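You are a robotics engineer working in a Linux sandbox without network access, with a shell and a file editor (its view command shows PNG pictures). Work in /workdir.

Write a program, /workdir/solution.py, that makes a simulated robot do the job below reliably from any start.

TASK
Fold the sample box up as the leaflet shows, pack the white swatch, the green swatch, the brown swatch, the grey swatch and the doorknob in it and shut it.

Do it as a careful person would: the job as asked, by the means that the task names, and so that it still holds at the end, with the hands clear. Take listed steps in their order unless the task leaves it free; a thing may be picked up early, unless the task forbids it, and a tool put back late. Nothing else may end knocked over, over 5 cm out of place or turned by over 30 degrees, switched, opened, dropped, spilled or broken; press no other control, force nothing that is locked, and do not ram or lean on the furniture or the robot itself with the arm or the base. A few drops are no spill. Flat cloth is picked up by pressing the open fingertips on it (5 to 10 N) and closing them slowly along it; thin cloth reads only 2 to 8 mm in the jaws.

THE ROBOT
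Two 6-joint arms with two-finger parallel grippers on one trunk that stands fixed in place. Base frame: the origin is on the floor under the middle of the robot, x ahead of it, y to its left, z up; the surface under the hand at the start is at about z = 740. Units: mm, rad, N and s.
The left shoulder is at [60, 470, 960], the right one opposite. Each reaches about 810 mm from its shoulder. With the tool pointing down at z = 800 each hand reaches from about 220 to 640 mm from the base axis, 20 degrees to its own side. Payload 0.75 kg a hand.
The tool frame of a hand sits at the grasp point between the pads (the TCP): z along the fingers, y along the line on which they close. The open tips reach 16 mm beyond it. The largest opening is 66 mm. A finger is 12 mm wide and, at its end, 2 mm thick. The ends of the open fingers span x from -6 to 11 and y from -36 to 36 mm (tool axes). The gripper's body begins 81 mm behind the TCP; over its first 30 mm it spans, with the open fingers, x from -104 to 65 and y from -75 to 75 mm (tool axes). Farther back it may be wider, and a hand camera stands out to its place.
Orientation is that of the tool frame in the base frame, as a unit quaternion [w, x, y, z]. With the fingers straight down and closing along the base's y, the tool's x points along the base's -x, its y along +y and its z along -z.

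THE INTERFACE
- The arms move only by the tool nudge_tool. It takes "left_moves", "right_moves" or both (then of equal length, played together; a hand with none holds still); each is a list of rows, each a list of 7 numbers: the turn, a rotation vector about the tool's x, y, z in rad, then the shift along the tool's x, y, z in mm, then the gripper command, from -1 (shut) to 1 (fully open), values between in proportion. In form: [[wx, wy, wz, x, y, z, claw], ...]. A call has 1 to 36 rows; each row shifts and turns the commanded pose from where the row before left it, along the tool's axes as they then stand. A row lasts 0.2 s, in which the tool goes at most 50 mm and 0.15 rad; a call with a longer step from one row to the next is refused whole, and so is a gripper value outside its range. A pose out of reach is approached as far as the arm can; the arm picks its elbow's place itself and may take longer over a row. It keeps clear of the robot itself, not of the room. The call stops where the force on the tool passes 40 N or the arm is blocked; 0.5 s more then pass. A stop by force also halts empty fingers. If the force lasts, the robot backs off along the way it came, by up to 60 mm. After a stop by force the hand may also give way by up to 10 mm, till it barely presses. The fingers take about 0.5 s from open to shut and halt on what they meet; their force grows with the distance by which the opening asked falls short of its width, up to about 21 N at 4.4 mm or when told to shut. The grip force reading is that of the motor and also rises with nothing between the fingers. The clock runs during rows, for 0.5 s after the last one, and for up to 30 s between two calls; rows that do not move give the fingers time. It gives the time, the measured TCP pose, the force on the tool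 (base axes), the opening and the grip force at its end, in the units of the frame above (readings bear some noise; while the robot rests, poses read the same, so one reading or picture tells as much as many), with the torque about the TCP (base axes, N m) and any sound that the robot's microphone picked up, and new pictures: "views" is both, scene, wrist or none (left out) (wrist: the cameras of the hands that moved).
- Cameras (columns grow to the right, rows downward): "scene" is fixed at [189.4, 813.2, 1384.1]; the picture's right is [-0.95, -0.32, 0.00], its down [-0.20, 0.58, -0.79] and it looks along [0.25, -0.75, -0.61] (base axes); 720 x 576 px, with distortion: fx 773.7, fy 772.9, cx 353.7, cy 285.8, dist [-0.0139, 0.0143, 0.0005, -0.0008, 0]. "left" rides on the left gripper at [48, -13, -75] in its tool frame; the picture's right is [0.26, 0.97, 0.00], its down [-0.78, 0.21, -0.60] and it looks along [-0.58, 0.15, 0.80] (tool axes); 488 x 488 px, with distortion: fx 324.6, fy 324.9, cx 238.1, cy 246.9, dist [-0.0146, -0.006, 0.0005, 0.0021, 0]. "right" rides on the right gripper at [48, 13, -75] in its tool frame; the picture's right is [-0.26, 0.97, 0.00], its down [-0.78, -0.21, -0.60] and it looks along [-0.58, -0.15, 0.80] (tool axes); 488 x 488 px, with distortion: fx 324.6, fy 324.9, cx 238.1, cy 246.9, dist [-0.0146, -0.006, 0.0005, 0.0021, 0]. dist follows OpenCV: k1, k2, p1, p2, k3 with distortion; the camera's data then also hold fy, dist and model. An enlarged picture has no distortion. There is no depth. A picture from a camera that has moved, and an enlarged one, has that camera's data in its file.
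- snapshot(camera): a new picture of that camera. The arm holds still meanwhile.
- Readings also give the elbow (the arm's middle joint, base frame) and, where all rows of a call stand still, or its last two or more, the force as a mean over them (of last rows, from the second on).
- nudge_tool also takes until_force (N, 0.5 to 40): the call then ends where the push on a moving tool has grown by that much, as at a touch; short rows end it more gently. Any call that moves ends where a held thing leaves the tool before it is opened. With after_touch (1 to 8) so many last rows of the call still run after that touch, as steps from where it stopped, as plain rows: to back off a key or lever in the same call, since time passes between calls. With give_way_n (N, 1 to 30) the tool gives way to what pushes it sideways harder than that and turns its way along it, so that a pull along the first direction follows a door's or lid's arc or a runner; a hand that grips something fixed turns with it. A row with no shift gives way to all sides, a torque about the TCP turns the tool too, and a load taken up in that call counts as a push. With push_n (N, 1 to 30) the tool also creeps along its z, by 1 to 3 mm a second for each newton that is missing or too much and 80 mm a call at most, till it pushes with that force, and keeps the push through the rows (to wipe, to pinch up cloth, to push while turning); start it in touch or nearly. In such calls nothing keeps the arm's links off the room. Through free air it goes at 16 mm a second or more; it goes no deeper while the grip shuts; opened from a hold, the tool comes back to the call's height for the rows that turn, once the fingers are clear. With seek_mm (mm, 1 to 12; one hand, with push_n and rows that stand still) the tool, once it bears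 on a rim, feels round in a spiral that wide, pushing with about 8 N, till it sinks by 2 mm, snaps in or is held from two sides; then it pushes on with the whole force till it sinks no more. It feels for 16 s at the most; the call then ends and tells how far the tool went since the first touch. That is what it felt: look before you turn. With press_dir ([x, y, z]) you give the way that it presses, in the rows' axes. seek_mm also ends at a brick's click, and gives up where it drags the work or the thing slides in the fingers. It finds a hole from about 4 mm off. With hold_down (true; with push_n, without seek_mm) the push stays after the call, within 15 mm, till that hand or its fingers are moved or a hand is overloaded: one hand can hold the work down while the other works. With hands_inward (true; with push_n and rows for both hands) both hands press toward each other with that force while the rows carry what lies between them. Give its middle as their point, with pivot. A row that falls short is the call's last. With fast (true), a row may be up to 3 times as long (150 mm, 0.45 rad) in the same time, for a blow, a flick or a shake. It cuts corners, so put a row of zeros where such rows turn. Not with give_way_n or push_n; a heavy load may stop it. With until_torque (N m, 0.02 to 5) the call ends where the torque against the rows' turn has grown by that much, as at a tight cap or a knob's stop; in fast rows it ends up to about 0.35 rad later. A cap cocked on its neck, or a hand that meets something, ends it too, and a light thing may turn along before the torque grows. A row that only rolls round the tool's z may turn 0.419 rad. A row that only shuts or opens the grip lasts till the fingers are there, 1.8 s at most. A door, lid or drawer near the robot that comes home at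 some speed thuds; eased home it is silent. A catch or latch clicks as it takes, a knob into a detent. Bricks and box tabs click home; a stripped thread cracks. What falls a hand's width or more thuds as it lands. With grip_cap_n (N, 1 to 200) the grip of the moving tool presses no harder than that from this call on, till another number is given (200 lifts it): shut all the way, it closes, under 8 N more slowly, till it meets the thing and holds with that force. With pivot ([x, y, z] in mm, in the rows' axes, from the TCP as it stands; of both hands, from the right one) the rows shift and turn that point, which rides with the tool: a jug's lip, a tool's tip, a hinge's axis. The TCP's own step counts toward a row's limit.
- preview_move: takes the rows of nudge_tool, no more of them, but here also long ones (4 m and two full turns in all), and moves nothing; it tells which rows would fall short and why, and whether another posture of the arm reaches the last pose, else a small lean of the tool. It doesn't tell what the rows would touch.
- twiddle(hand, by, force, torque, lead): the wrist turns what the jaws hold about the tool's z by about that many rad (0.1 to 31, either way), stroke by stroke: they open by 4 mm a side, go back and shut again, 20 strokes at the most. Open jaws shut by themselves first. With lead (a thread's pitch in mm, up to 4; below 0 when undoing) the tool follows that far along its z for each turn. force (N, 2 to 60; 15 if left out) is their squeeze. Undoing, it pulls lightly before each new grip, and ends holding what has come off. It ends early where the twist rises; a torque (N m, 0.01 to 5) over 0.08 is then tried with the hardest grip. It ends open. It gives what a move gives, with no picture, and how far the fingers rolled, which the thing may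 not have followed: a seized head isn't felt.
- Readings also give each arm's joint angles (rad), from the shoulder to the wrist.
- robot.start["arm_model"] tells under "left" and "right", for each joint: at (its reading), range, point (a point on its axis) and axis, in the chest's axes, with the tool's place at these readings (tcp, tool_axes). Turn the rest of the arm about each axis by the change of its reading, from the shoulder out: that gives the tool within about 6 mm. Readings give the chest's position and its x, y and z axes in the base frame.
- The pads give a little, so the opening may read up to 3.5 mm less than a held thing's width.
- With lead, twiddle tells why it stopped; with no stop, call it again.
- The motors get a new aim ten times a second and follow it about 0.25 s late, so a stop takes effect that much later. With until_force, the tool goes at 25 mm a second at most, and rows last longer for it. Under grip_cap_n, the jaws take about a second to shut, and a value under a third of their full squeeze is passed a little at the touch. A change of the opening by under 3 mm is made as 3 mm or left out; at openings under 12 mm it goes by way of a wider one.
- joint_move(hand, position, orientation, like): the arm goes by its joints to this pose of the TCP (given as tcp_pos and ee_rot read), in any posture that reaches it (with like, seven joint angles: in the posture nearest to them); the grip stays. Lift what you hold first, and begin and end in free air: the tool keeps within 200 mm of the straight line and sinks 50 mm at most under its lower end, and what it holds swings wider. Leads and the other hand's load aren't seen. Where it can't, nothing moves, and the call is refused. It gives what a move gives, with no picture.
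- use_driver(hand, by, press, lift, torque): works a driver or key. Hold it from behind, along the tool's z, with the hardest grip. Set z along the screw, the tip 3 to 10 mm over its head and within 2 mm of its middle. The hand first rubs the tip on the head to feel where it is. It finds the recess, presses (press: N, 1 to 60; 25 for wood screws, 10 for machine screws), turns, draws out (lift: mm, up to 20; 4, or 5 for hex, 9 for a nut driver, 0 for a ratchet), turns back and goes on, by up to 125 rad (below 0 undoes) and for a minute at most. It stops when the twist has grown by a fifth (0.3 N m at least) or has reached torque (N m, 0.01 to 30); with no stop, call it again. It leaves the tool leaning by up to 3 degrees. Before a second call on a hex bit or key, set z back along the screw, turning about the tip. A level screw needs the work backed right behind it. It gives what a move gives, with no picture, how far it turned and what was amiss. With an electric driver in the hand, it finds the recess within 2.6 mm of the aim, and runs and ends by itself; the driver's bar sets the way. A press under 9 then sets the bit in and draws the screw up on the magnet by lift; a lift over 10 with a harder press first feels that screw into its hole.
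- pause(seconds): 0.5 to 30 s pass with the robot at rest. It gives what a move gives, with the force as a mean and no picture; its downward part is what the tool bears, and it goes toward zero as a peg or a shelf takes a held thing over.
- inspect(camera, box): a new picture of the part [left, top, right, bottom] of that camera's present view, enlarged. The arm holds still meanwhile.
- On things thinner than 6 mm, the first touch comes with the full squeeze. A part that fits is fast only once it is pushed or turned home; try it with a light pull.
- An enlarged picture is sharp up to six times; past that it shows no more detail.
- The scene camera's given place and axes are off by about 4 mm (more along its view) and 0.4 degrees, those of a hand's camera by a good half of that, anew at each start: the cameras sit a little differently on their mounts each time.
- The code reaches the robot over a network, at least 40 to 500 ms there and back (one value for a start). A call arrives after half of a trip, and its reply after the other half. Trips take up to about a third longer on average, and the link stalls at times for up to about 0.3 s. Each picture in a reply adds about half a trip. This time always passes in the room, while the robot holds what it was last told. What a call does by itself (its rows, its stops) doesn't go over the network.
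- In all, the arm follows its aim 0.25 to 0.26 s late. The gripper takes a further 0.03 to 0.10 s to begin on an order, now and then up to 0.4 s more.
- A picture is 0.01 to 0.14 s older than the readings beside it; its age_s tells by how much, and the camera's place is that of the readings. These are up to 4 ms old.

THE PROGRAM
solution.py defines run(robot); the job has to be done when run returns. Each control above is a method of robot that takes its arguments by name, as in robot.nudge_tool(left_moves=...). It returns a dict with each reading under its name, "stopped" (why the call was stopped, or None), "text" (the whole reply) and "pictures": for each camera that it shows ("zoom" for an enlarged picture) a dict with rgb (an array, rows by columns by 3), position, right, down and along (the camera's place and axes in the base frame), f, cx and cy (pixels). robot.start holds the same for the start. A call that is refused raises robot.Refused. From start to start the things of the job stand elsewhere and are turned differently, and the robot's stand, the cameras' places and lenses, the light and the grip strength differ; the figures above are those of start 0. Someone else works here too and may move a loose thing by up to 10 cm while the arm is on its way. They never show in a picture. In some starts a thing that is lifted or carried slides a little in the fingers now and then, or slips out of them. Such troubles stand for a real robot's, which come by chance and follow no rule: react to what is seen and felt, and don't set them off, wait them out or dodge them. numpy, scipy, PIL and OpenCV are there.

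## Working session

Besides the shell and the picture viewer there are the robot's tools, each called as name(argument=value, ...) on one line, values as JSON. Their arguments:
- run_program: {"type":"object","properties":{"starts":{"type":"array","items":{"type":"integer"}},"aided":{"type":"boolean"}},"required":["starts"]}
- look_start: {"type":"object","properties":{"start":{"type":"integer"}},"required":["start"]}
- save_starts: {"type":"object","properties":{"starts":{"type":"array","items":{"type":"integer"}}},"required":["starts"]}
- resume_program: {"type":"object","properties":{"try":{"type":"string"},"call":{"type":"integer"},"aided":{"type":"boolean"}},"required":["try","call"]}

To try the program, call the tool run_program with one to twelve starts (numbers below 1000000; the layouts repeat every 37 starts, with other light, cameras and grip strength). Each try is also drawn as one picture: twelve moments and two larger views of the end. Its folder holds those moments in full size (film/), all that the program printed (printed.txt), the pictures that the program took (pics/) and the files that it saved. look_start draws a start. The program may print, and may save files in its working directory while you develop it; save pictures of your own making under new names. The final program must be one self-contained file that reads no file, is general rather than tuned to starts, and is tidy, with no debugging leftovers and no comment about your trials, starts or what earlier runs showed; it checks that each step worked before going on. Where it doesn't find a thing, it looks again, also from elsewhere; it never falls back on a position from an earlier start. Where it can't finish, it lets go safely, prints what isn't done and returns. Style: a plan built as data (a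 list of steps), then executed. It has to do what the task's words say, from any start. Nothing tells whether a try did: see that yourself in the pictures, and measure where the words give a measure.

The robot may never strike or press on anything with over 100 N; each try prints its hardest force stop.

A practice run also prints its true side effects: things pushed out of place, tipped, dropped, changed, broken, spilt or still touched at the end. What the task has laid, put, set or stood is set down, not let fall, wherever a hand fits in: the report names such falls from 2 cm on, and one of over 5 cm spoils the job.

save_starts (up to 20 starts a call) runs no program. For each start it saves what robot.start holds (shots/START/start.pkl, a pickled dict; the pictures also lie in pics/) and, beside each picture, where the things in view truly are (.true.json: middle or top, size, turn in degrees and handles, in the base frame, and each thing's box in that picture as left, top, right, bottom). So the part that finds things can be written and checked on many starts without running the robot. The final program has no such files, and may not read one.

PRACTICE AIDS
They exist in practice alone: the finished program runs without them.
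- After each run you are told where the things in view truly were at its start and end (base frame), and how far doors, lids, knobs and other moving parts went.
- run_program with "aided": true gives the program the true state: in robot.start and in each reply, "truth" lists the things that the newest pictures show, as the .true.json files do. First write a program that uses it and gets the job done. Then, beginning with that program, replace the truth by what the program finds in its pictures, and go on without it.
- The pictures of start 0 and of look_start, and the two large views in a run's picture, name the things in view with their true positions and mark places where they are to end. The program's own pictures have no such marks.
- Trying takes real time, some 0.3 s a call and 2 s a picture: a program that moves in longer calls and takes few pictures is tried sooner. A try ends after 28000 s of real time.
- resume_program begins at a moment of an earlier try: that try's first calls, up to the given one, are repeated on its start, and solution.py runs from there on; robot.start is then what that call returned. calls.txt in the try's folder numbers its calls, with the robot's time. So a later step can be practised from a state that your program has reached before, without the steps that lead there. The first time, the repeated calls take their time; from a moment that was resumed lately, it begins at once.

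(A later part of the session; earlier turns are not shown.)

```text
truly, at the start (base frame, mm): sample box middle [388.0, 27.0, 741.0], turned -151.0 degrees; white swatch middle [551.0, 411.0, 749.0], turned 169.0 degrees; sample box inside top [389.0, 26.0, 743.0], turned -151.0 degrees; green swatch middle [509.0, 305.0, 749.0], turned 60.0 degrees; brown swatch middle [404.0, 490.0, 749.0], turned -108.0 degrees; grey swatch middle [334.0, -377.0, 749.0], turned -45.0 degrees; doorknob middle [505.0, -394.0, 751.0], turned 142.0 degrees; sample box inner wall middle [304.0, 180.0, 741.0], turned to -0.0 degrees (shut 90.0, open 0.0); sample box wall top middle [317.0, 155.0, 741.0], turned to -0.0 degrees (shut 90.0, open 0.0); sample box front wall middle [331.0, 130.0, 741.0], turned to -0.0 degrees (shut 90.0, open 0.0); sample box left front ear middle [447.0, 194.0, 741.0], turned to -0.0 degrees (shut 90.0, open 0.0); sample box left side middle [504.0, 91.0, 741.0], turned to 0.0 degrees (shut 90.0, open 0.0); sample box right front ear middle [216.0, 66.0, 741.0], turned to -0.0 degrees (shut 90.0, open 0.0); sample box right side middle [272.0, -37.0, 741.0], turned to 0.0 degrees (shut 90.0, open 0.0); sample box right back ear middle [329.0, -139.0, 741.0], turned to 0.0 degrees (shut 90.0, open 0.0); sample box back wall middle [445.0, -75.0, 741.0], turned to -0.0 degrees (shut 90.0, open 0.0)
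truly, at the end (base frame, mm): sample box middle [397.0, -14.0, 741.0], turned 179.0 degrees; sample box right back ear middle [317.0, -100.0, 767.0], turned to 90.2 degrees (shut 90.0, open 0.0); sample box back wall middle [395.0, -107.0, 767.0], turned to 87.6 degrees (shut 90.0, open 0.0); sample box wall top middle [399.0, 74.0, 793.0], turned to 89.6 degrees (shut 90.0, open 0.0); sample box front wall middle [399.0, 78.0, 767.0], turned to 89.4 degrees (shut 90.0, open 0.0); sample box lid flap middle [399.0, 66.0, 773.0], turned to 87.7 degrees (shut 90.0, open 0.0); sample box right lid wing middle [297.0, -16.0, 773.0], turned to 94.1 degrees (shut 90.0, open 0.0); sample box lid middle [397.0, -21.0, 793.0], turned to 91.9 degrees (shut 90.0, open 0.0); sample box right side middle [290.0, -12.0, 767.0], turned to 89.2 degrees (shut 90.0, open 0.0)
truly, parts that move: sample box inner wall turns from 90 (shut) to 0 (open) degrees: -0 at the start, -0.3 to 109.5 on the way, 89.6 at the end; sample box wall top turns from 90 (shut) to 0 (open) degrees: -0 at the start, -0.1 to 100.1 on the way, 89.6 at the end; sample box front wall turns from 90 (shut) to 0 (open) degrees: -0 at the start, -4.6 to 90.6 on the way, 89.4 at the end; sample box left front ear turns from 90 (shut) to 0 (open) degrees: -0 at the start, -0.8 to 132.2 on the way, 89.6 at the end; sample box left side turns from 90 (shut) to 0 (open) degrees: 0 at the start, 0 to 132.4 on the way, 89.2 at the end; sample box right front ear turns from 90 (shut) to 0 (open) degrees: -0 at the start, -1 to 131.9 on the way, 89.6 at the end; sample box right side turns from 90 (shut) to 0 (open) degrees: 0 at the start, 0 to 132.9 on the way, 89.2 at the end; sample box right back ear turns from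 90 (shut) to 0 (open) degrees: 0 at the start, -1.1 to 155.1 on the way, 90.2 at the end
The box is folded, packed and shut.

start 201: the program ran to its end; ended at 1701 s after 737 calls; force stops 0; side effects: none; picture: runs/088_start201/film.png
truly, at the start (base frame, mm): sample box middle [425.0, -66.0, 741.0], turned 171.0 degrees; white swatch middle [402.0, 326.0, 749.0], turned 107.0 degrees; sample box inside top [425.0, -68.0, 743.0], turned 171.0 degrees; green swatch middle [539.0, 330.0, 749.0], turned 141.0 degrees; brown swatch middle [491.0, 231.0, 749.0], turned -160.0 degrees; grey swatch middle [347.0, -542.0, 749.0], turned -1.0 degrees; doorknob middle [459.0, -584.0, 751.0], turned -50.0 degrees; sample box right front ear middle [315.0, 71.0, 741.0], turned to -0.0 degrees (shut 90.0, open 0.0); sample box lid middle [388.0, -292.0, 741.0], turned to 0.0 degrees (shut 90.0, open 0.0); sample box wall top middle [450.0, 78.0, 741.0], turned to -0.0 degrees (shut 90.0, open 0.0); sample box front wall middle [445.0, 50.0, 741.0], turned to -0.0 degrees (shut 90.0, open 0.0); sample box inner wall middle [454.0, 106.0, 741.0], turned to -0.0 degrees (shut 90.0, open 0.0); sample box right lid wing middle [267.0, -276.0, 741.0], turned to 0.0 degrees (shut 90.0, open 0.0); sample box back wall middle [406.0, -182.0, 741.0], turned to -0.0 degrees (shut 90.0, open 0.0); sample box right back ear middle [276.0, -160.0, 741.0], turned to 0.0 degrees (shut 90.0, open 0.0); sample box right side middle [295.0, -44.0, 741.0], turned to 0.0 degrees (shut 90.0, open 0.0)
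truly, at the end (base frame, mm): sample box right back ear middle [329.0, -98.0, 767.0], turned to 89.6 degrees (shut 90.0, open 0.0); sample box back wall middle [407.0, -102.0, 767.0], turned to 89.5 degrees (shut 90.0, open 0.0); sample box wall top middle [409.0, 78.0, 793.0], turned to 88.7 degrees (shut 90.0, open 0.0); sample box front wall middle [409.0, 81.0, 767.0], turned to 89.4 degrees (shut 90.0, open 0.0); sample box lid flap middle [409.0, 70.0, 771.0], turned to 89.4 degrees (shut 90.0, open 0.0); sample box right lid wing middle [308.0, -12.0, 772.0], turned to 96.2 degrees (shut 90.0, open 0.0); sample box lid middle [408.0, -16.0, 792.0], turned to 90.6 degrees (shut 90.0, open 0.0); sample box right side middle [301.0, -10.0, 767.0], turned to 89.2 degrees (shut 90.0, open 0.0)
truly, parts that move: sample box right front ear turns from 90 (shut) to 0 (open) degrees: -0 at the start, -2 to 131.5 on the way, 89.6 at the end; sample box lid turns from 90 (shut) to 0 (open) degrees: 0 at the start, -0.6 to 90.6 on the way, 90.6 at the end; sample box wall top turns from 90 (shut) to 0 (open) degrees: -0 at the start, -0.1 to 101.8 on the way, 88.7 at the end; sample box front wall turns from 90 (shut) to 0 (open) degrees: -0 at the start, -0 to 90.6 on the way, 89.4 at the end; sample box inner wall turns from 90 (shut) to 0 (open) degrees: -0 at the start, -0.2 to 109.5 on the way, 90.5 at the end; sample box right lid wing turns from 90 (shut) to 0 (open) degrees: 0 at the start, 0 to 164.5 on the way, 96.2 at the end; sample box back wall turns from 90 (shut) to 0 (open) degrees: -0 at the start, -0.7 to 90.5 on the way, 89.5 at the end; sample box right back ear turns from 90 (shut) to 0 (open) degrees: 0 at the start, -1.9 to 155 on the way, 89.6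 at the end
Trying to see that the green swatch is out of the way: something slipped out of the left hand.
Trying to pack the doorknob: something slipped out of the right hand.
The box is folded, packed and shut.

start 202: the program ran to its end; ended at 1421 s after 671 calls; force stops 0; side effects: none; picture: runs/088_start202/film.png
truly, at the start (base frame, mm): sample box middle [458.0, -19.0, 741.0], turned -179.0 degrees; white swatch middle [418.0, 391.0, 749.0], turned 132.0 degrees; sample box inside top [458.0, -20.0, 743.0], turned -179.0 degrees; green swatch middle [637.0, 257.0, 749.0], turned 26.0 degrees; brown swatch middle [619.0, 448.0, 749.0], turned 170.0 degrees; grey swatch middle [321.0, -448.0, 749.0], turned 26.0 degrees; doorknob middle [287.0, -359.0, 751.0], turned -81.0 degrees; sample box inner wall middle [455.0, 156.0, 741.0], turned to -0.0 degrees (shut 90.0, open 0.0); sample box right front ear middle [324.0, 96.0, 741.0], turned to -0.0 degrees (shut 90.0, open 0.0); sample box wall top middle [455.0, 128.0, 741.0], turned to -0.0 degrees (shut 90.0, open 0.0); sample box front wall middle [456.0, 99.0, 741.0], turned to -0.0 degrees (shut 90.0, open 0.0); sample box right back ear middle [328.0, -138.0, 741.0], turned to 0.0 degrees (shut 90.0, open 0.0); sample box right side middle [326.0, -21.0, 741.0], turned to 0.0 degrees (shut 90.0, open 0.0); sample box back wall middle [460.0, -136.0, 741.0], turned to -0.0 degrees (shut 90.0, open 0.0); sample box right lid wing middle [341.0, -254.0, 741.0], turned to 0.0 degrees (shut 90.0, open 0.0); sample box left front ear middle [588.0, 101.0, 741.0], turned to -0.0 degrees (shut 90.0, open 0.0)
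truly, at the end (base frame, mm): sample box middle [399.0, -10.0, 741.0], turned 179.0 degrees; sample box right back ear middle [320.0, -97.0, 767.0], turned to 90.1 degrees (shut 90.0, open 0.0); sample box back wall middle [398.0, -103.0, 767.0], turned to 87.5 degrees (shut 90.0, open 0.0); sample box wall top middle [400.0, 78.0, 793.0], turned to 90.1 degrees (shut 90.0, open 0.0); sample box front wall middle [400.0, 82.0, 767.0], turned to 89.4 degrees (shut 90.0, open 0.0); sample box lid flap middle [400.0, 70.0, 774.0], turned to 88.1 degrees (shut 90.0, open 0.0); sample box right lid wing middle [299.0, -12.0, 774.0], turned to 96.1 degrees (shut 90.0, open 0.0); sample box lid middle [399.0, -17.0, 794.0], turned to 91.5 degrees (shut 90.0, open 0.0); sample box right side middle [292.0, -9.0, 767.0], turned to 89.3 degrees (shut 90.0, open 0.0)
truly, parts that move: sample box inner wall turns from 90 (shut) to 0 (open) degrees: -0 at the start, -0.2 to 109.3 on the way, 89.1 at the end; sample box right front ear turns from 90 (shut) to 0 (open) degrees: -0 at the start, -1.2 to 132.1 on the way, 89.6 at the end; sample box wall top turns from 90 (shut) to 0 (open) degrees: -0 at the start, -0.1 to 109.5 on the way, 90.1 at the end; sample box front wall turns from 90 (shut) to 0 (open) degrees: -0 at the start, -0.8 to 90.5 on the way, 89.4 at the end; sample box right back ear turns from 90 (shut) to 0 (open) degrees: 0 at the start, -1.2 to 154.6 on the way, 90.1 at the end; sample box right side turns from 90 (shut) to 0 (open) degrees: 0 at the start, 0 to 134.7 on the way, 89.3 at the end; sample box back wall turns from 90 (shut) to 0 (open) degrees: -0 at the start, -0.4 to 90.5 on the way, 87.5 at the end; sample box right lid wing turns from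 90 (shut) to 0 (open) degrees: 0 at the start, 0 to 165.8 on the way, 96.1 at the end
The box is folded, packed and shut.

start 203: the program ran to its end; ended at 1509 s after 669 calls; force stops 1, the hardest at 40 N; side effects: none; picture: runs/088_start203/film.png
truly, at the start (base frame, mm): sample box middle [405.0, 181.0, 741.0], turned -176.0 degrees; white swatch middle [286.0, 532.0, 749.0], turned 45.0 degrees; sample box inside top [405.0, 179.0, 743.0], turned -176.0 degrees; green swatch middle [470.0, 532.0, 749.0], turned -21.0 degrees; brown swatch middle [335.0, 440.0, 749.0], turned 11.0 degrees; grey swatch middle [298.0, -364.0, 749.0], turned -107.0 degrees; doorknob middle [387.0, -272.0, 751.0], turned 79.0 degrees; sample box right back ear middle [280.0, 57.0, 741.0], turned to 0.0 degrees (shut 90.0, open 0.0); sample box right lid wing middle [297.0, -59.0, 741.0], turned to 0.0 degrees (shut 90.0, open 0.0); sample box back wall middle [412.0, 64.0, 741.0], turned to -0.0 degrees (shut 90.0, open 0.0); sample box lid middle [419.0, -48.0, 741.0], turned to 0.0 degrees (shut 90.0, open 0.0); sample box right side middle [273.0, 173.0, 741.0], turned to 0.0 degrees (shut 90.0, open 0.0); sample box lid flap middle [425.0, -155.0, 741.0], turned to 0.0 degrees (shut 90.0, open 0.0); sample box inner wall middle [394.0, 355.0, 741.0], turned to -0.0 degrees (shut 90.0, open 0.0); sample box left lid wing middle [541.0, -44.0, 741.0], turned to 0.0 degrees (shut 90.0, open 0.0); sample box left back ear middle [544.0, 73.0, 741.0], turned to 0.0 degrees (shut 90.0, open 0.0)
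truly, at the end (base frame, mm): sample box right back ear middle [325.0, -97.0, 767.0], turned to 89.6 degrees (shut 90.0, open 0.0); sample box back wall middle [403.0, -101.0, 767.0], turned to 89.6 degrees (shut 90.0, open 0.0); sample box right front ear middle [326.0, 80.0, 767.0], turned to 89.6 degrees (shut 90.0, open 0.0); sample box wall top middle [403.0, 80.0, 793.0], turned to 89.4 degrees (shut 90.0, open 0.0); sample box front wall middle [403.0, 83.0, 767.0], turned to 89.4 degrees (shut 90.0, open 0.0); sample box lid flap middle [403.0, 72.0, 770.0], turned to 89.4 degrees (shut 90.0, open 0.0); sample box right lid wing middle [300.0, -11.0, 772.0], turned to 88.5 degrees (shut 90.0, open 0.0); sample box lid middle [403.0, -14.0, 792.0], turned to 90.7 degrees (shut 90.0, open 0.0); sample box right side middle [296.0, -9.0, 767.0], turned to 89.2 degrees (shut 90.0, open 0.0)
truly, parts that move: sample box right back ear turns from 90 (shut) to 0 (open) degrees: 0 at the start, 0 to 154.7 on the way, 89.6 at the end; sample box right lid wing turns from 90 (shut) to 0 (open) degrees: 0 at the start, 0 to 164.5 on the way, 88.5 at the end; sample box back wall turns from 90 (shut) to 0 (open) degrees: -0 at the start, -1.2 to 90.5 on the way, 89.6 at the end; sample box lid turns from 90 (shut) to 0 (open) degrees: 0 at the start, -0.6 to 90.7 on the way, 90.7 at the end; sample box right side turns from 90 (shut) to 0 (open) degrees: 0 at the start, 0 to 133.8 on the way, 89.2 at the end; sample box lid flap turns from 90 (shut) to 0 (open) degrees: 0 at the start, 0 to 123.4 on the way, 89.4 at the end; sample box inner wall turns from 90 (shut) to 0 (open) degrees: -0 at the start, -0.3 to 109.6 on the way, 89.8 at the end; sample box left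 lid wing turns from 90 (shut) to 0 (open) degrees: 0 at the start, 0 to 161.7 on the way, 94.6 at the end
Trying to fold in the near wing: the right hand did not get where it was sent.
The box is folded, packed and shut.

start 204: the program ran to its end; ended at 1366 s after 677 calls; force stops 0; side effects: none; picture: runs/088_start204/film.png
truly, at the start (base frame, mm): sample box middle [392.0, 41.0, 741.0], turned -178.0 degrees; white swatch middle [297.0, 423.0, 749.0], turned -152.0 degrees; sample box inside top [392.0, 40.0, 743.0], turned -178.0 degrees; green swatch middle [504.0, 297.0, 749.0], turned 6.0 degrees; brown swatch middle [409.0, 383.0, 749.0], turned -108.0 degrees; grey swatch middle [584.0, -351.0, 749.0], turned -122.0 degrees; doorknob middle [443.0, -378.0, 751.0], turned 36.0 degrees; sample box wall top middle [388.0, 188.0, 741.0], turned to -0.0 degrees (shut 90.0, open 0.0); sample box inner wall middle [387.0, 216.0, 741.0], turned to -0.0 degrees (shut 90.0, open 0.0); sample box front wall middle [389.0, 159.0, 741.0], turned to -0.0 degrees (shut 90.0, open 0.0); sample box right front ear middle [257.0, 155.0, 741.0], turned to -0.0 degrees (shut 90.0, open 0.0); sample box left front ear middle [521.0, 162.0, 741.0], turned to -0.0 degrees (shut 90.0, open 0.0); sample box right back ear middle [263.0, -79.0, 741.0], turned to 0.0 degrees (shut 90.0, open 0.0); sample box right lid wing middle [276.0, -194.0, 741.0], turned to 0.0 degrees (shut 90.0, open 0.0); sample box right side middle [260.0, 38.0, 741.0], turned to 0.0 degrees (shut 90.0, open 0.0); sample box back wall middle [395.0, -76.0, 741.0], turned to -0.0 degrees (shut 90.0, open 0.0)
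truly, at the end (base frame, mm): sample box middle [398.0, -11.0, 741.0], turned -179.0 degrees; sample box right back ear middle [321.0, -100.0, 767.0], turned to 89.7 degrees (shut 90.0, open 0.0); sample box back wall middle [400.0, -103.0, 767.0], turned to 87.5 degrees (shut 90.0, open 0.0); sample box wall top middle [397.0, 78.0, 793.0], turned to 90.2 degrees (shut 90.0, open 0.0); sample box front wall middle [397.0, 81.0, 767.0], turned to 89.4 degrees (shut 90.0, open 0.0); sample box lid flap middle [397.0, 70.0, 776.0], turned to 88.4 degrees (shut 90.0, open 0.0); sample box right lid wing middle [299.0, -15.0, 775.0], turned to 96.6 degrees (shut 90.0, open 0.0); sample box lid middle [398.0, -18.0, 795.0], turned to 91.0 degrees (shut 90.0, open 0.0); sample box right side middle [291.0, -12.0, 767.0], turned to 89.3 degrees (shut 90.0, open 0.0)
truly, parts that move: sample box wall top turns from 90 (shut) to 0 (open) degrees: -0 at the start, -0.2 to 107.8 on the way, 90.2 at the end; sample box inner wall turns from 90 (shut) to 0 (open) degrees: -0 at the start, -0.2 to 109.4 on the way, 89 at the end; sample box front wall turns from 90 (shut) to 0 (open) degrees: -0 at the start, -3 to 90.6 on the way, 89.4 at the end; sample box right front ear turns from 90 (shut) to 0 (open) degrees: -0 at the start, -1 to 132 on the way, 89.6 at the end; sample box left front ear turns from 90 (shut) to 0 (open) degrees: -0 at the start, -2 to 132.4 on the way, 89.6 at the end; sample box right back ear turns from 90 (shut) to 0 (open) degrees: 0 at the start, -1 to 154.1 on the way, 89.7 at the end; sample box right lid wing turns from 90 (shut) to 0 (open) degrees: 0 at the start, 0 to 164.9 on the way, 96.6 at the end; sample box right side turns from 90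 (shut) to 0 (open) degrees: 0 at the start, 0 to 134.1 on the way, 89.3 at the end
The box is folded, packed and shut.

start 206: the program ran to its end; ended at 1834 s after 764 calls; force stops 0; side effects: none; picture: runs/088_start206/film.png
truly, at the start (base frame, mm): sample box middle [441.0, 108.0, 741.0], turned 158.0 degrees; white swatch middle [278.0, 393.0, 749.0], turned -15.0 degrees; sample box inside top [441.0, 107.0, 743.0], turned 158.0 degrees; green swatch middle [415.0, 393.0, 749.0], turned 16.0 degrees; brown swatch middle [524.0, 395.0, 749.0], turned 146.0 degrees; grey swatch middle [449.0, -431.0, 749.0], turned -126.0 degrees; doorknob middle [328.0, -353.0, 751.0], turned 51.0 degrees; sample box right front ear middle [363.0, 267.0, 741.0], turned to -0.0 degrees (shut 90.0, open 0.0); sample box front wall middle [485.0, 217.0, 741.0], turned to -0.0 degrees (shut 90.0, open 0.0); sample box right lid wing middle [241.0, -62.0, 741.0], turned to 0.0 degrees (shut 90.0, open 0.0); sample box wall top middle [496.0, 244.0, 741.0], turned to -0.0 degrees (shut 90.0, open 0.0); sample box inner wall middle [506.0, 270.0, 741.0], turned to -0.0 degrees (shut 90.0, open 0.0); sample box right side middle [319.0, 158.0, 741.0], turned to 0.0 degrees (shut 90.0, open 0.0); sample box lid middle [356.0, -104.0, 741.0], turned to 0.0 degrees (shut 90.0, open 0.0); sample box right back ear middle [275.0, 49.0, 741.0], turned to 0.0 degrees (shut 90.0, open 0.0); sample box back wall middle [397.0, 0.0, 741.0], turned to -0.0 degrees (shut 90.0, open 0.0)
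truly, at the end (base frame, mm): sample box right back ear middle [323.0, -102.0, 767.0], turned to 89.6 degrees (shut 90.0, open 0.0); sample box back wall middle [401.0, -106.0, 767.0], turned to 89.7 degrees (shut 90.0, open 0.0); sample box wall top middle [402.0, 75.0, 793.0], turned to 89.6 degrees (shut 90.0, open 0.0); sample box front wall middle [402.0, 78.0, 767.0], turned to 89.4 degrees (shut 90.0, open 0.0); sample box inner wall middle [402.0, 71.0, 768.0], turned to 89.6 degrees (shut 90.0, open 0.0); sample box lid flap middle [402.0, 67.0, 772.0], turned to 89.9 degrees (shut 90.0, open 0.0); sample box right lid wing middle [302.0, -16.0, 773.0], turned to 96.4 degrees (shut 90.0, open 0.0); sample box lid middle [402.0, -19.0, 793.0], turned to 90.1 degrees (shut 90.0, open 0.0); sample box right side middle [295.0, -14.0, 767.0], turned to 89.2 degrees (shut 90.0, open 0.0)
truly, parts that move: sample box right front ear turns from 90 (shut) to 0 (open) degrees: -0 at the start, -0.2 to 132.8 on the way, 89.6 at the end; sample box front wall turns from 90 (shut) to 0 (open) degrees: -0 at the start, -2.9 to 90.8 on the way, 89.4 at the end; sample box right lid wing turns from 90 (shut) to 0 (open) degrees: 0 at the start, 0 to 163.2 on the way, 96.4 at the end; sample box wall top turns from 90 (shut) to 0 (open) degrees: -0 at the start, -0.1 to 107.2 on the way, 89.6 at the end; sample box inner wall turns from 90 (shut) to 0 (open) degrees: -0 at the start, -0.3 to 109.4 on the way, 89.6 at the end; sample box right side turns from 90 (shut) to 0 (open) degrees: 0 at the start, 0 to 132.4 on the way, 89.2 at the end; sample box lid turns from 90 (shut) to 0 (open) degrees: 0 at the start, -0.7 to 90.1 on the way, 90.1 at the end; sample box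 right back ear turns from 90 (shut) to 0 (open) degrees: 0 at the start, -0.4 to 154.1 on the way, 89.6 at the end
Trying to pack the white swatch: something slipped out of the left hand.
The box is folded, packed and shut.
```

```bash
cd /workdir; md5sum solution.py sol.py sol_ctx18b.py; cat src/g_lid.py
```

```text
d37c4ecdeac2df416a7dfd026e697a00  solution.py
d37c4ecdeac2df416a7dfd026e697a00  sol.py
d37c4ecdeac2df416a7dfd026e697a00  sol_ctx18b.py


# ---------------------------------------------------------------------------- the lid

SHUT = {'back': 89.5, 'lid': 89.5, 'tuck': 88, 'near wing': 92, 'far wing': 92}


def on_outside(name, folds, distance, off=CARD / 2):
    """The point v + iz of a flap's outer face, this far from its crease, in the box's frame."""
    box = Box(np.zeros(3), folds)
    return complex(*place(inverse(box.frame) @ box.flap(name), [0, distance, -off])[1:])


def spanning(job, rear_tip, front_tip, facing, force=0j, slack=0):
    """A waypoint with the two tips at these points v + iz."""
    across, middle, frame = front_tip - rear_tip, (front_tip + rear_tip) / 2, job.box.frame
    axes = aim([0, across.imag, -across.real], [facing, 0, 0])
    return Way(frame @ tips(axes, [0, middle.real, middle.imag]), abs(across) + slack,
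               frame[:3, :3] @ [0, force.real, force.imag])


def hold_front(job, hand):
    """Keeps the box down by the top of its front wall, where the lid has room to come over."""
    def path(facing):
        tool = in_profile(job, 88 + 57.5j, -45, facing)
        return [raised(tool, 50), tool]

    option = job.choose([hand], FACING_OPTIONS, path, 0).option
    job.approach(hand, lambda: path(*option)[0], 0)
    job.land(hand, path(*option)[1], 18)
    job.engaged.add(hand)


def raise_back(job, hand):
    """Swings the back wall and the lid up by a wing, so that they stay off the table."""
    name = 'near wing'

    def path(facing, slant):
        frames = []
        for angle in np.linspace(job.box.folds['back'], 92, 9):
            box = job.box.folded({'back': angle, name: min(job.box.folds[name], 97)})
            wing, lean = box.flap(name), (slant + 0.12 * angle) * DEG
            z = -wing[:3, 1] * np.cos(lean) + wing[:3, 0] * np.sin(lean)
            frames.append(tips(aim(z, np.cross(wing[:3, 2], z) * facing), place(wing, [-235, 24, 0])))
        return [backed(frames[0], 50), *frames]

    options = {(facing, slant): 0.1 * (45 - slant) for facing in FACINGS for slant in (35, 40, 45)}
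    hold_front(job, OTHER[hand])
    option = job.choose([hand], options, path, 20).option
    job.approach(hand, lambda: path(*option)[0], 26)
    _, *frames = path(*option)
    pinch(job, hand, frames[0])
    job.foresee({'back': 33, 'lid': 0}, 5)
    job.move(hand, *frames[1:], step=14)
    job.wait(5)
    job.move(hand, *frames[-2:-6:-1], Way(width=26, rows=3), Way(backed(frames[-5], 70), step=25), step=14)
    job.leave(OTHER[hand], 70)
    job.check(hand)
    if not back_raised(job, hand):
        raise Trouble('the back wall has not stayed up')


def back_raised(job, _):
    return job.box.folds['back'] > 20


def push_path(job, facing):
    """Shut fingertips stand the back wall up and bring the lid most of the way over."""
    start = job.box.folds['back'], job.box.folds['lid']
    keys = [(*start, 140, 75, 25), (*start, 140, 75, 3), (55, 0, 140, 75, 3), (72, 0, 110, 75, 3),
            (90, 0, 100, 70, 3), (90, 15, 100, 65, 3), (90, 30, 100, 60, 3), (90, 46, 100, 52, 3),
            (90, 64, 100, 48, 3)]
    keys = keys[:2] + [(max(back, start[0]), max(lid, start[1]), *rest) for back, lid, *rest in keys[2:]]
    frames = [in_profile(job, on_outside('lid', {'back': back, 'lid': lid}, distance, off), pointing, facing)
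              for back, lid, distance, pointing, off in keys]
    behind = moved(frames[0], job.box.frame[:3, 1] * -80)
    return [raised(behind, 120), behind, *frames]


def tuck_path(job, facing):
    """The jaws span the lid's edge, bend the tuck flap under and lead it in behind the front wall."""
    def astride_edge(lid, tuck, reach, force=0j, slack=0):
        folds = {'back': 90, 'lid': lid, 'tuck': tuck}
        return spanning(job, on_outside('lid', folds, 145), on_outside('tuck', folds, reach), facing, force, slack)

    def on_lid(lid, slope):
        rear_tip = on_outside('lid', {'back': 90, 'lid': lid}, 152)
        return spanning(job, rear_tip, rear_tip + 34 * turned(-slope), facing, -4j)

    tuck = job.box.folds['tuck']
    above = astride_edge(np.clip(job.box.folds['lid'], 55, 66), max(tuck, 74), 30, slack=17)
    return [replace(above, tool=backed(above.tool, 50)), astride_edge(66, tuck, 30),
            astride_edge(67, 88, 30, -3 - 1j), astride_edge(69, 106, 30, -6 - 1j),
            astride_edge(75, 106, 27, -5 - 3j), astride_edge(81, 101, 20, -5 - 4j), on_lid(84, 15), on_lid(90, 2)]


def shut_lid(job, pusher):
    """Brings the lid over with its wings inside the walls, and tucks its flap in."""
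    hand, before = OTHER[pusher], dict(job.box.folds)
    hold_front(job, hand)
    job.engaged.discard(hand)
    facing = job.choose([pusher], FACING_OPTIONS, lambda facing: push_path(job, facing), 0).option[0]
    job.engaged.add(hand)
    job.approach(pusher, lambda: push_path(job, facing)[0], 0)
    _, *frames = push_path(job, facing)
    job.move(pusher, *frames[:2], free=True)
    job.engaged.add(pusher)
    ajar = [{'back': 49, 'lid': 22, 'tuck': before['tuck']}]
    job.foresee({'back': 90, 'lid': 61, 'near wing': 92, 'far wing': 94}, 2.5, ajar)
    job.move(pusher, *frames[2:], step=12)
    job.leave(hand, 8)
    job.move(hand, backed(job.arms[hand].goal(), 70))
    job.belief.loosen(5, 1)
    option = job.choose([hand], FACING_OPTIONS, lambda facing: tuck_path(job, facing), 40).option
    job.move(hand, raised(job.arms[hand].goal(), 70))
    job.approach(hand, lambda: tuck_path(job, *option)[0].tool, tuck_path(job, *option)[0].width)
    _, first, *ways = tuck_path(job, *option)
    job.move(hand, first, step=8)
    job.engaged.add(hand)
    stop, rearward = in_profile(job, -95 + 42j, 53, facing), -job.box.frame[:3, 1]
    job.move(pusher, backed(job.arms[pusher].goal(), 50), raised(moved(stop, 60 * rearward), 60),
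             moved(stop, 25 * rearward), Way(stop, step=6), step=20)
    job.move(hand, *ways, step=6)
    job.press(hand, 10)
    job.foresee(SHUT, 2, [*ajar, {'lid': 74}])
    job.move(pusher, backed(stop, 70))
    job.wait(6)
    job.leave(hand, 80)
    job.engaged.clear()
    job.wait(5)
    job.find_box()
    if not lid_shut(job, pusher):
        raise Trouble('the lid is not shut')


def lid_shut(job, _):
    return min(job.box.folds['back'], job.box.folds['lid']) > 84
```

View /workdir/runs/088_start217/film.png

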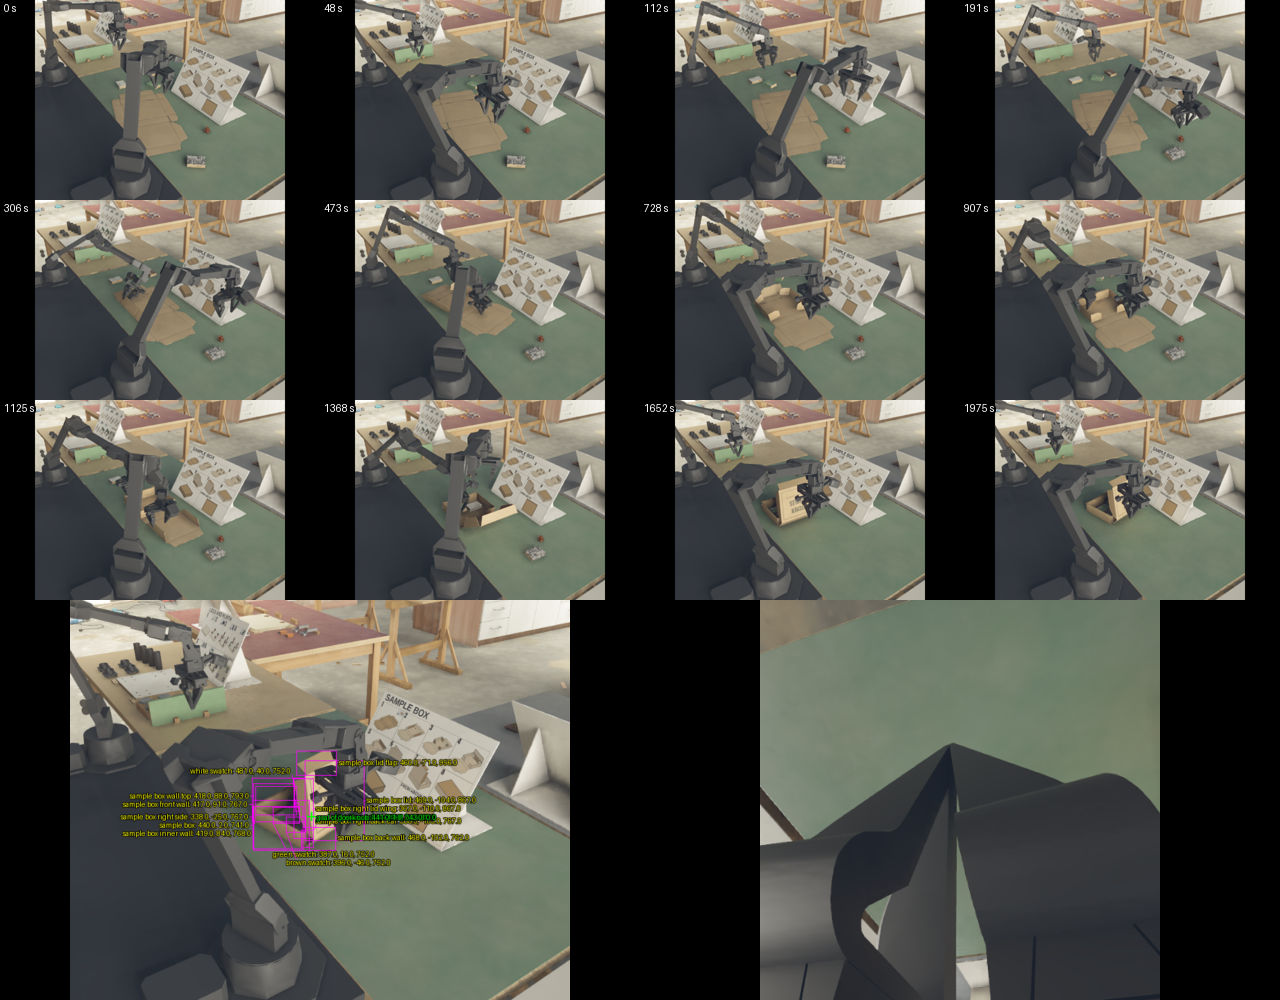

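```bash
cd /workdir && md5sum solution.py sol.py sol_ctx18b.py && wc -l solution.py && ls | head -100
```

```text
d37c4ecdeac2df416a7dfd026e697a00  solution.py
d37c4ecdeac2df416a7dfd026e697a00  sol.py
d37c4ecdeac2df416a7dfd026e697a00  sol_ctx18b.py
2489 solution.py
__pycache__
boxm.py
build.py
c1.py
c10.py
c11.py
c12.py
c2.py
c3.py
c4.py
c5.py
c6.py
c7.py
c8.py
c9.py
cal1.pkl
cal1.py
cal2.pkl
cal2.py
cal3.py
cal4.py
cal5.py
dbg.py
dev.py
dev.sh
dev2.py
dev3.py
dev4.py
dev5.py
dry.py
dry2.py
dry3.py
dry4.py
dry5.py
dryall.sh
e1.py
e2.py
e3.py
e4.py
e5.py
e6.py
e7.py
ed.py
fine.txt
fr.py
fr2.py
fr3.py
fr4.py
fr5.py
fv.py
geo.py
harness.py
kin.py
lay.py
lay2.py
lg.sh
mont.py
p1.py
pics
plat.py
rec
rect.py
rig.py
rig0.py
runs
shots
sol.py
sol_ctx13a.py
sol_ctx14a.py
sol_ctx15a.py
sol_ctx15b.py
sol_ctx16a.py
sol_ctx17a.py
sol_ctx17b.py
sol_ctx18a.py
sol_ctx18b.py
solution.py
src
st.sh
start0
strokes.py
t1.py
t10.py
t11.py
t12.py
t13.py
t14.py
t15.py
t16.py
t17.py
t18.py
t19.py
t2.py
t20.py
t21.py
t22.py
t23.py
t24.py
t25.py
```

```bash
cd /workdir && ls runs | tail -15 && d=$(ls -d runs/*088*217* 2>/dev/null || ls -d runs/088*/*217*); echo $d; ls $d; cat $d/printed.txt | head -40; ls $d/pics | tail -40; ls $d/film
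```

```text
086_start198
087_start182
087_start198
088_start200
088_start201
088_start202
088_start203
088_start204
088_start205
088_start206
088_start217
088_start219
088_start224
088_start228
088_start235
runs/088_start217
calls.txt
film
film.png
pics
printed.txt
solution.py
Trying to pack the white swatch: something slipped out of the left hand.
Trying to pack the grey swatch: something slipped out of the right hand.
Trying to pack the grey swatch: the right hand did not get where it was sent.
Trying to shut the lid: the left hand did not get where it was sent.
Trying to shut the lid: the box is not to be seen as it should be.
Trying to shut the lid: the right hand met something hard.
Trying to shut the lid: the right hand met something hard.
Trying to shut the lid: the right hand met something hard.
Not done: shut the lid
878_left.json
878_left.png
883_left.json
883_left.png
886_left.json
886_left.png
892_right.json
892_right.png
901_scene.json
901_scene.png
903_left.json
903_left.png
905_right.json
905_right.png
908_left.json
908_left.png
912_right.json
912_right.png
917_right.json
917_right.png
920_left.json
920_left.png
926_right.json
926_right.png
936_scene.json
936_scene.png
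938_left.json
938_left.png
940_right.json
940_right.png
943_left.json
943_left.png
947_right.json
947_right.png
952_right.json
952_right.png
955_left.json
955_left.png
961_right.json
961_right.png
00_0s.png
01_48s.png
02_112s.png
03_191s.png
04_306s.png
05_473s.png
06_728s.png
07_907s.png
08_1125s.png
09_1368s.png
10_1652s.png
11_1975s.png
```

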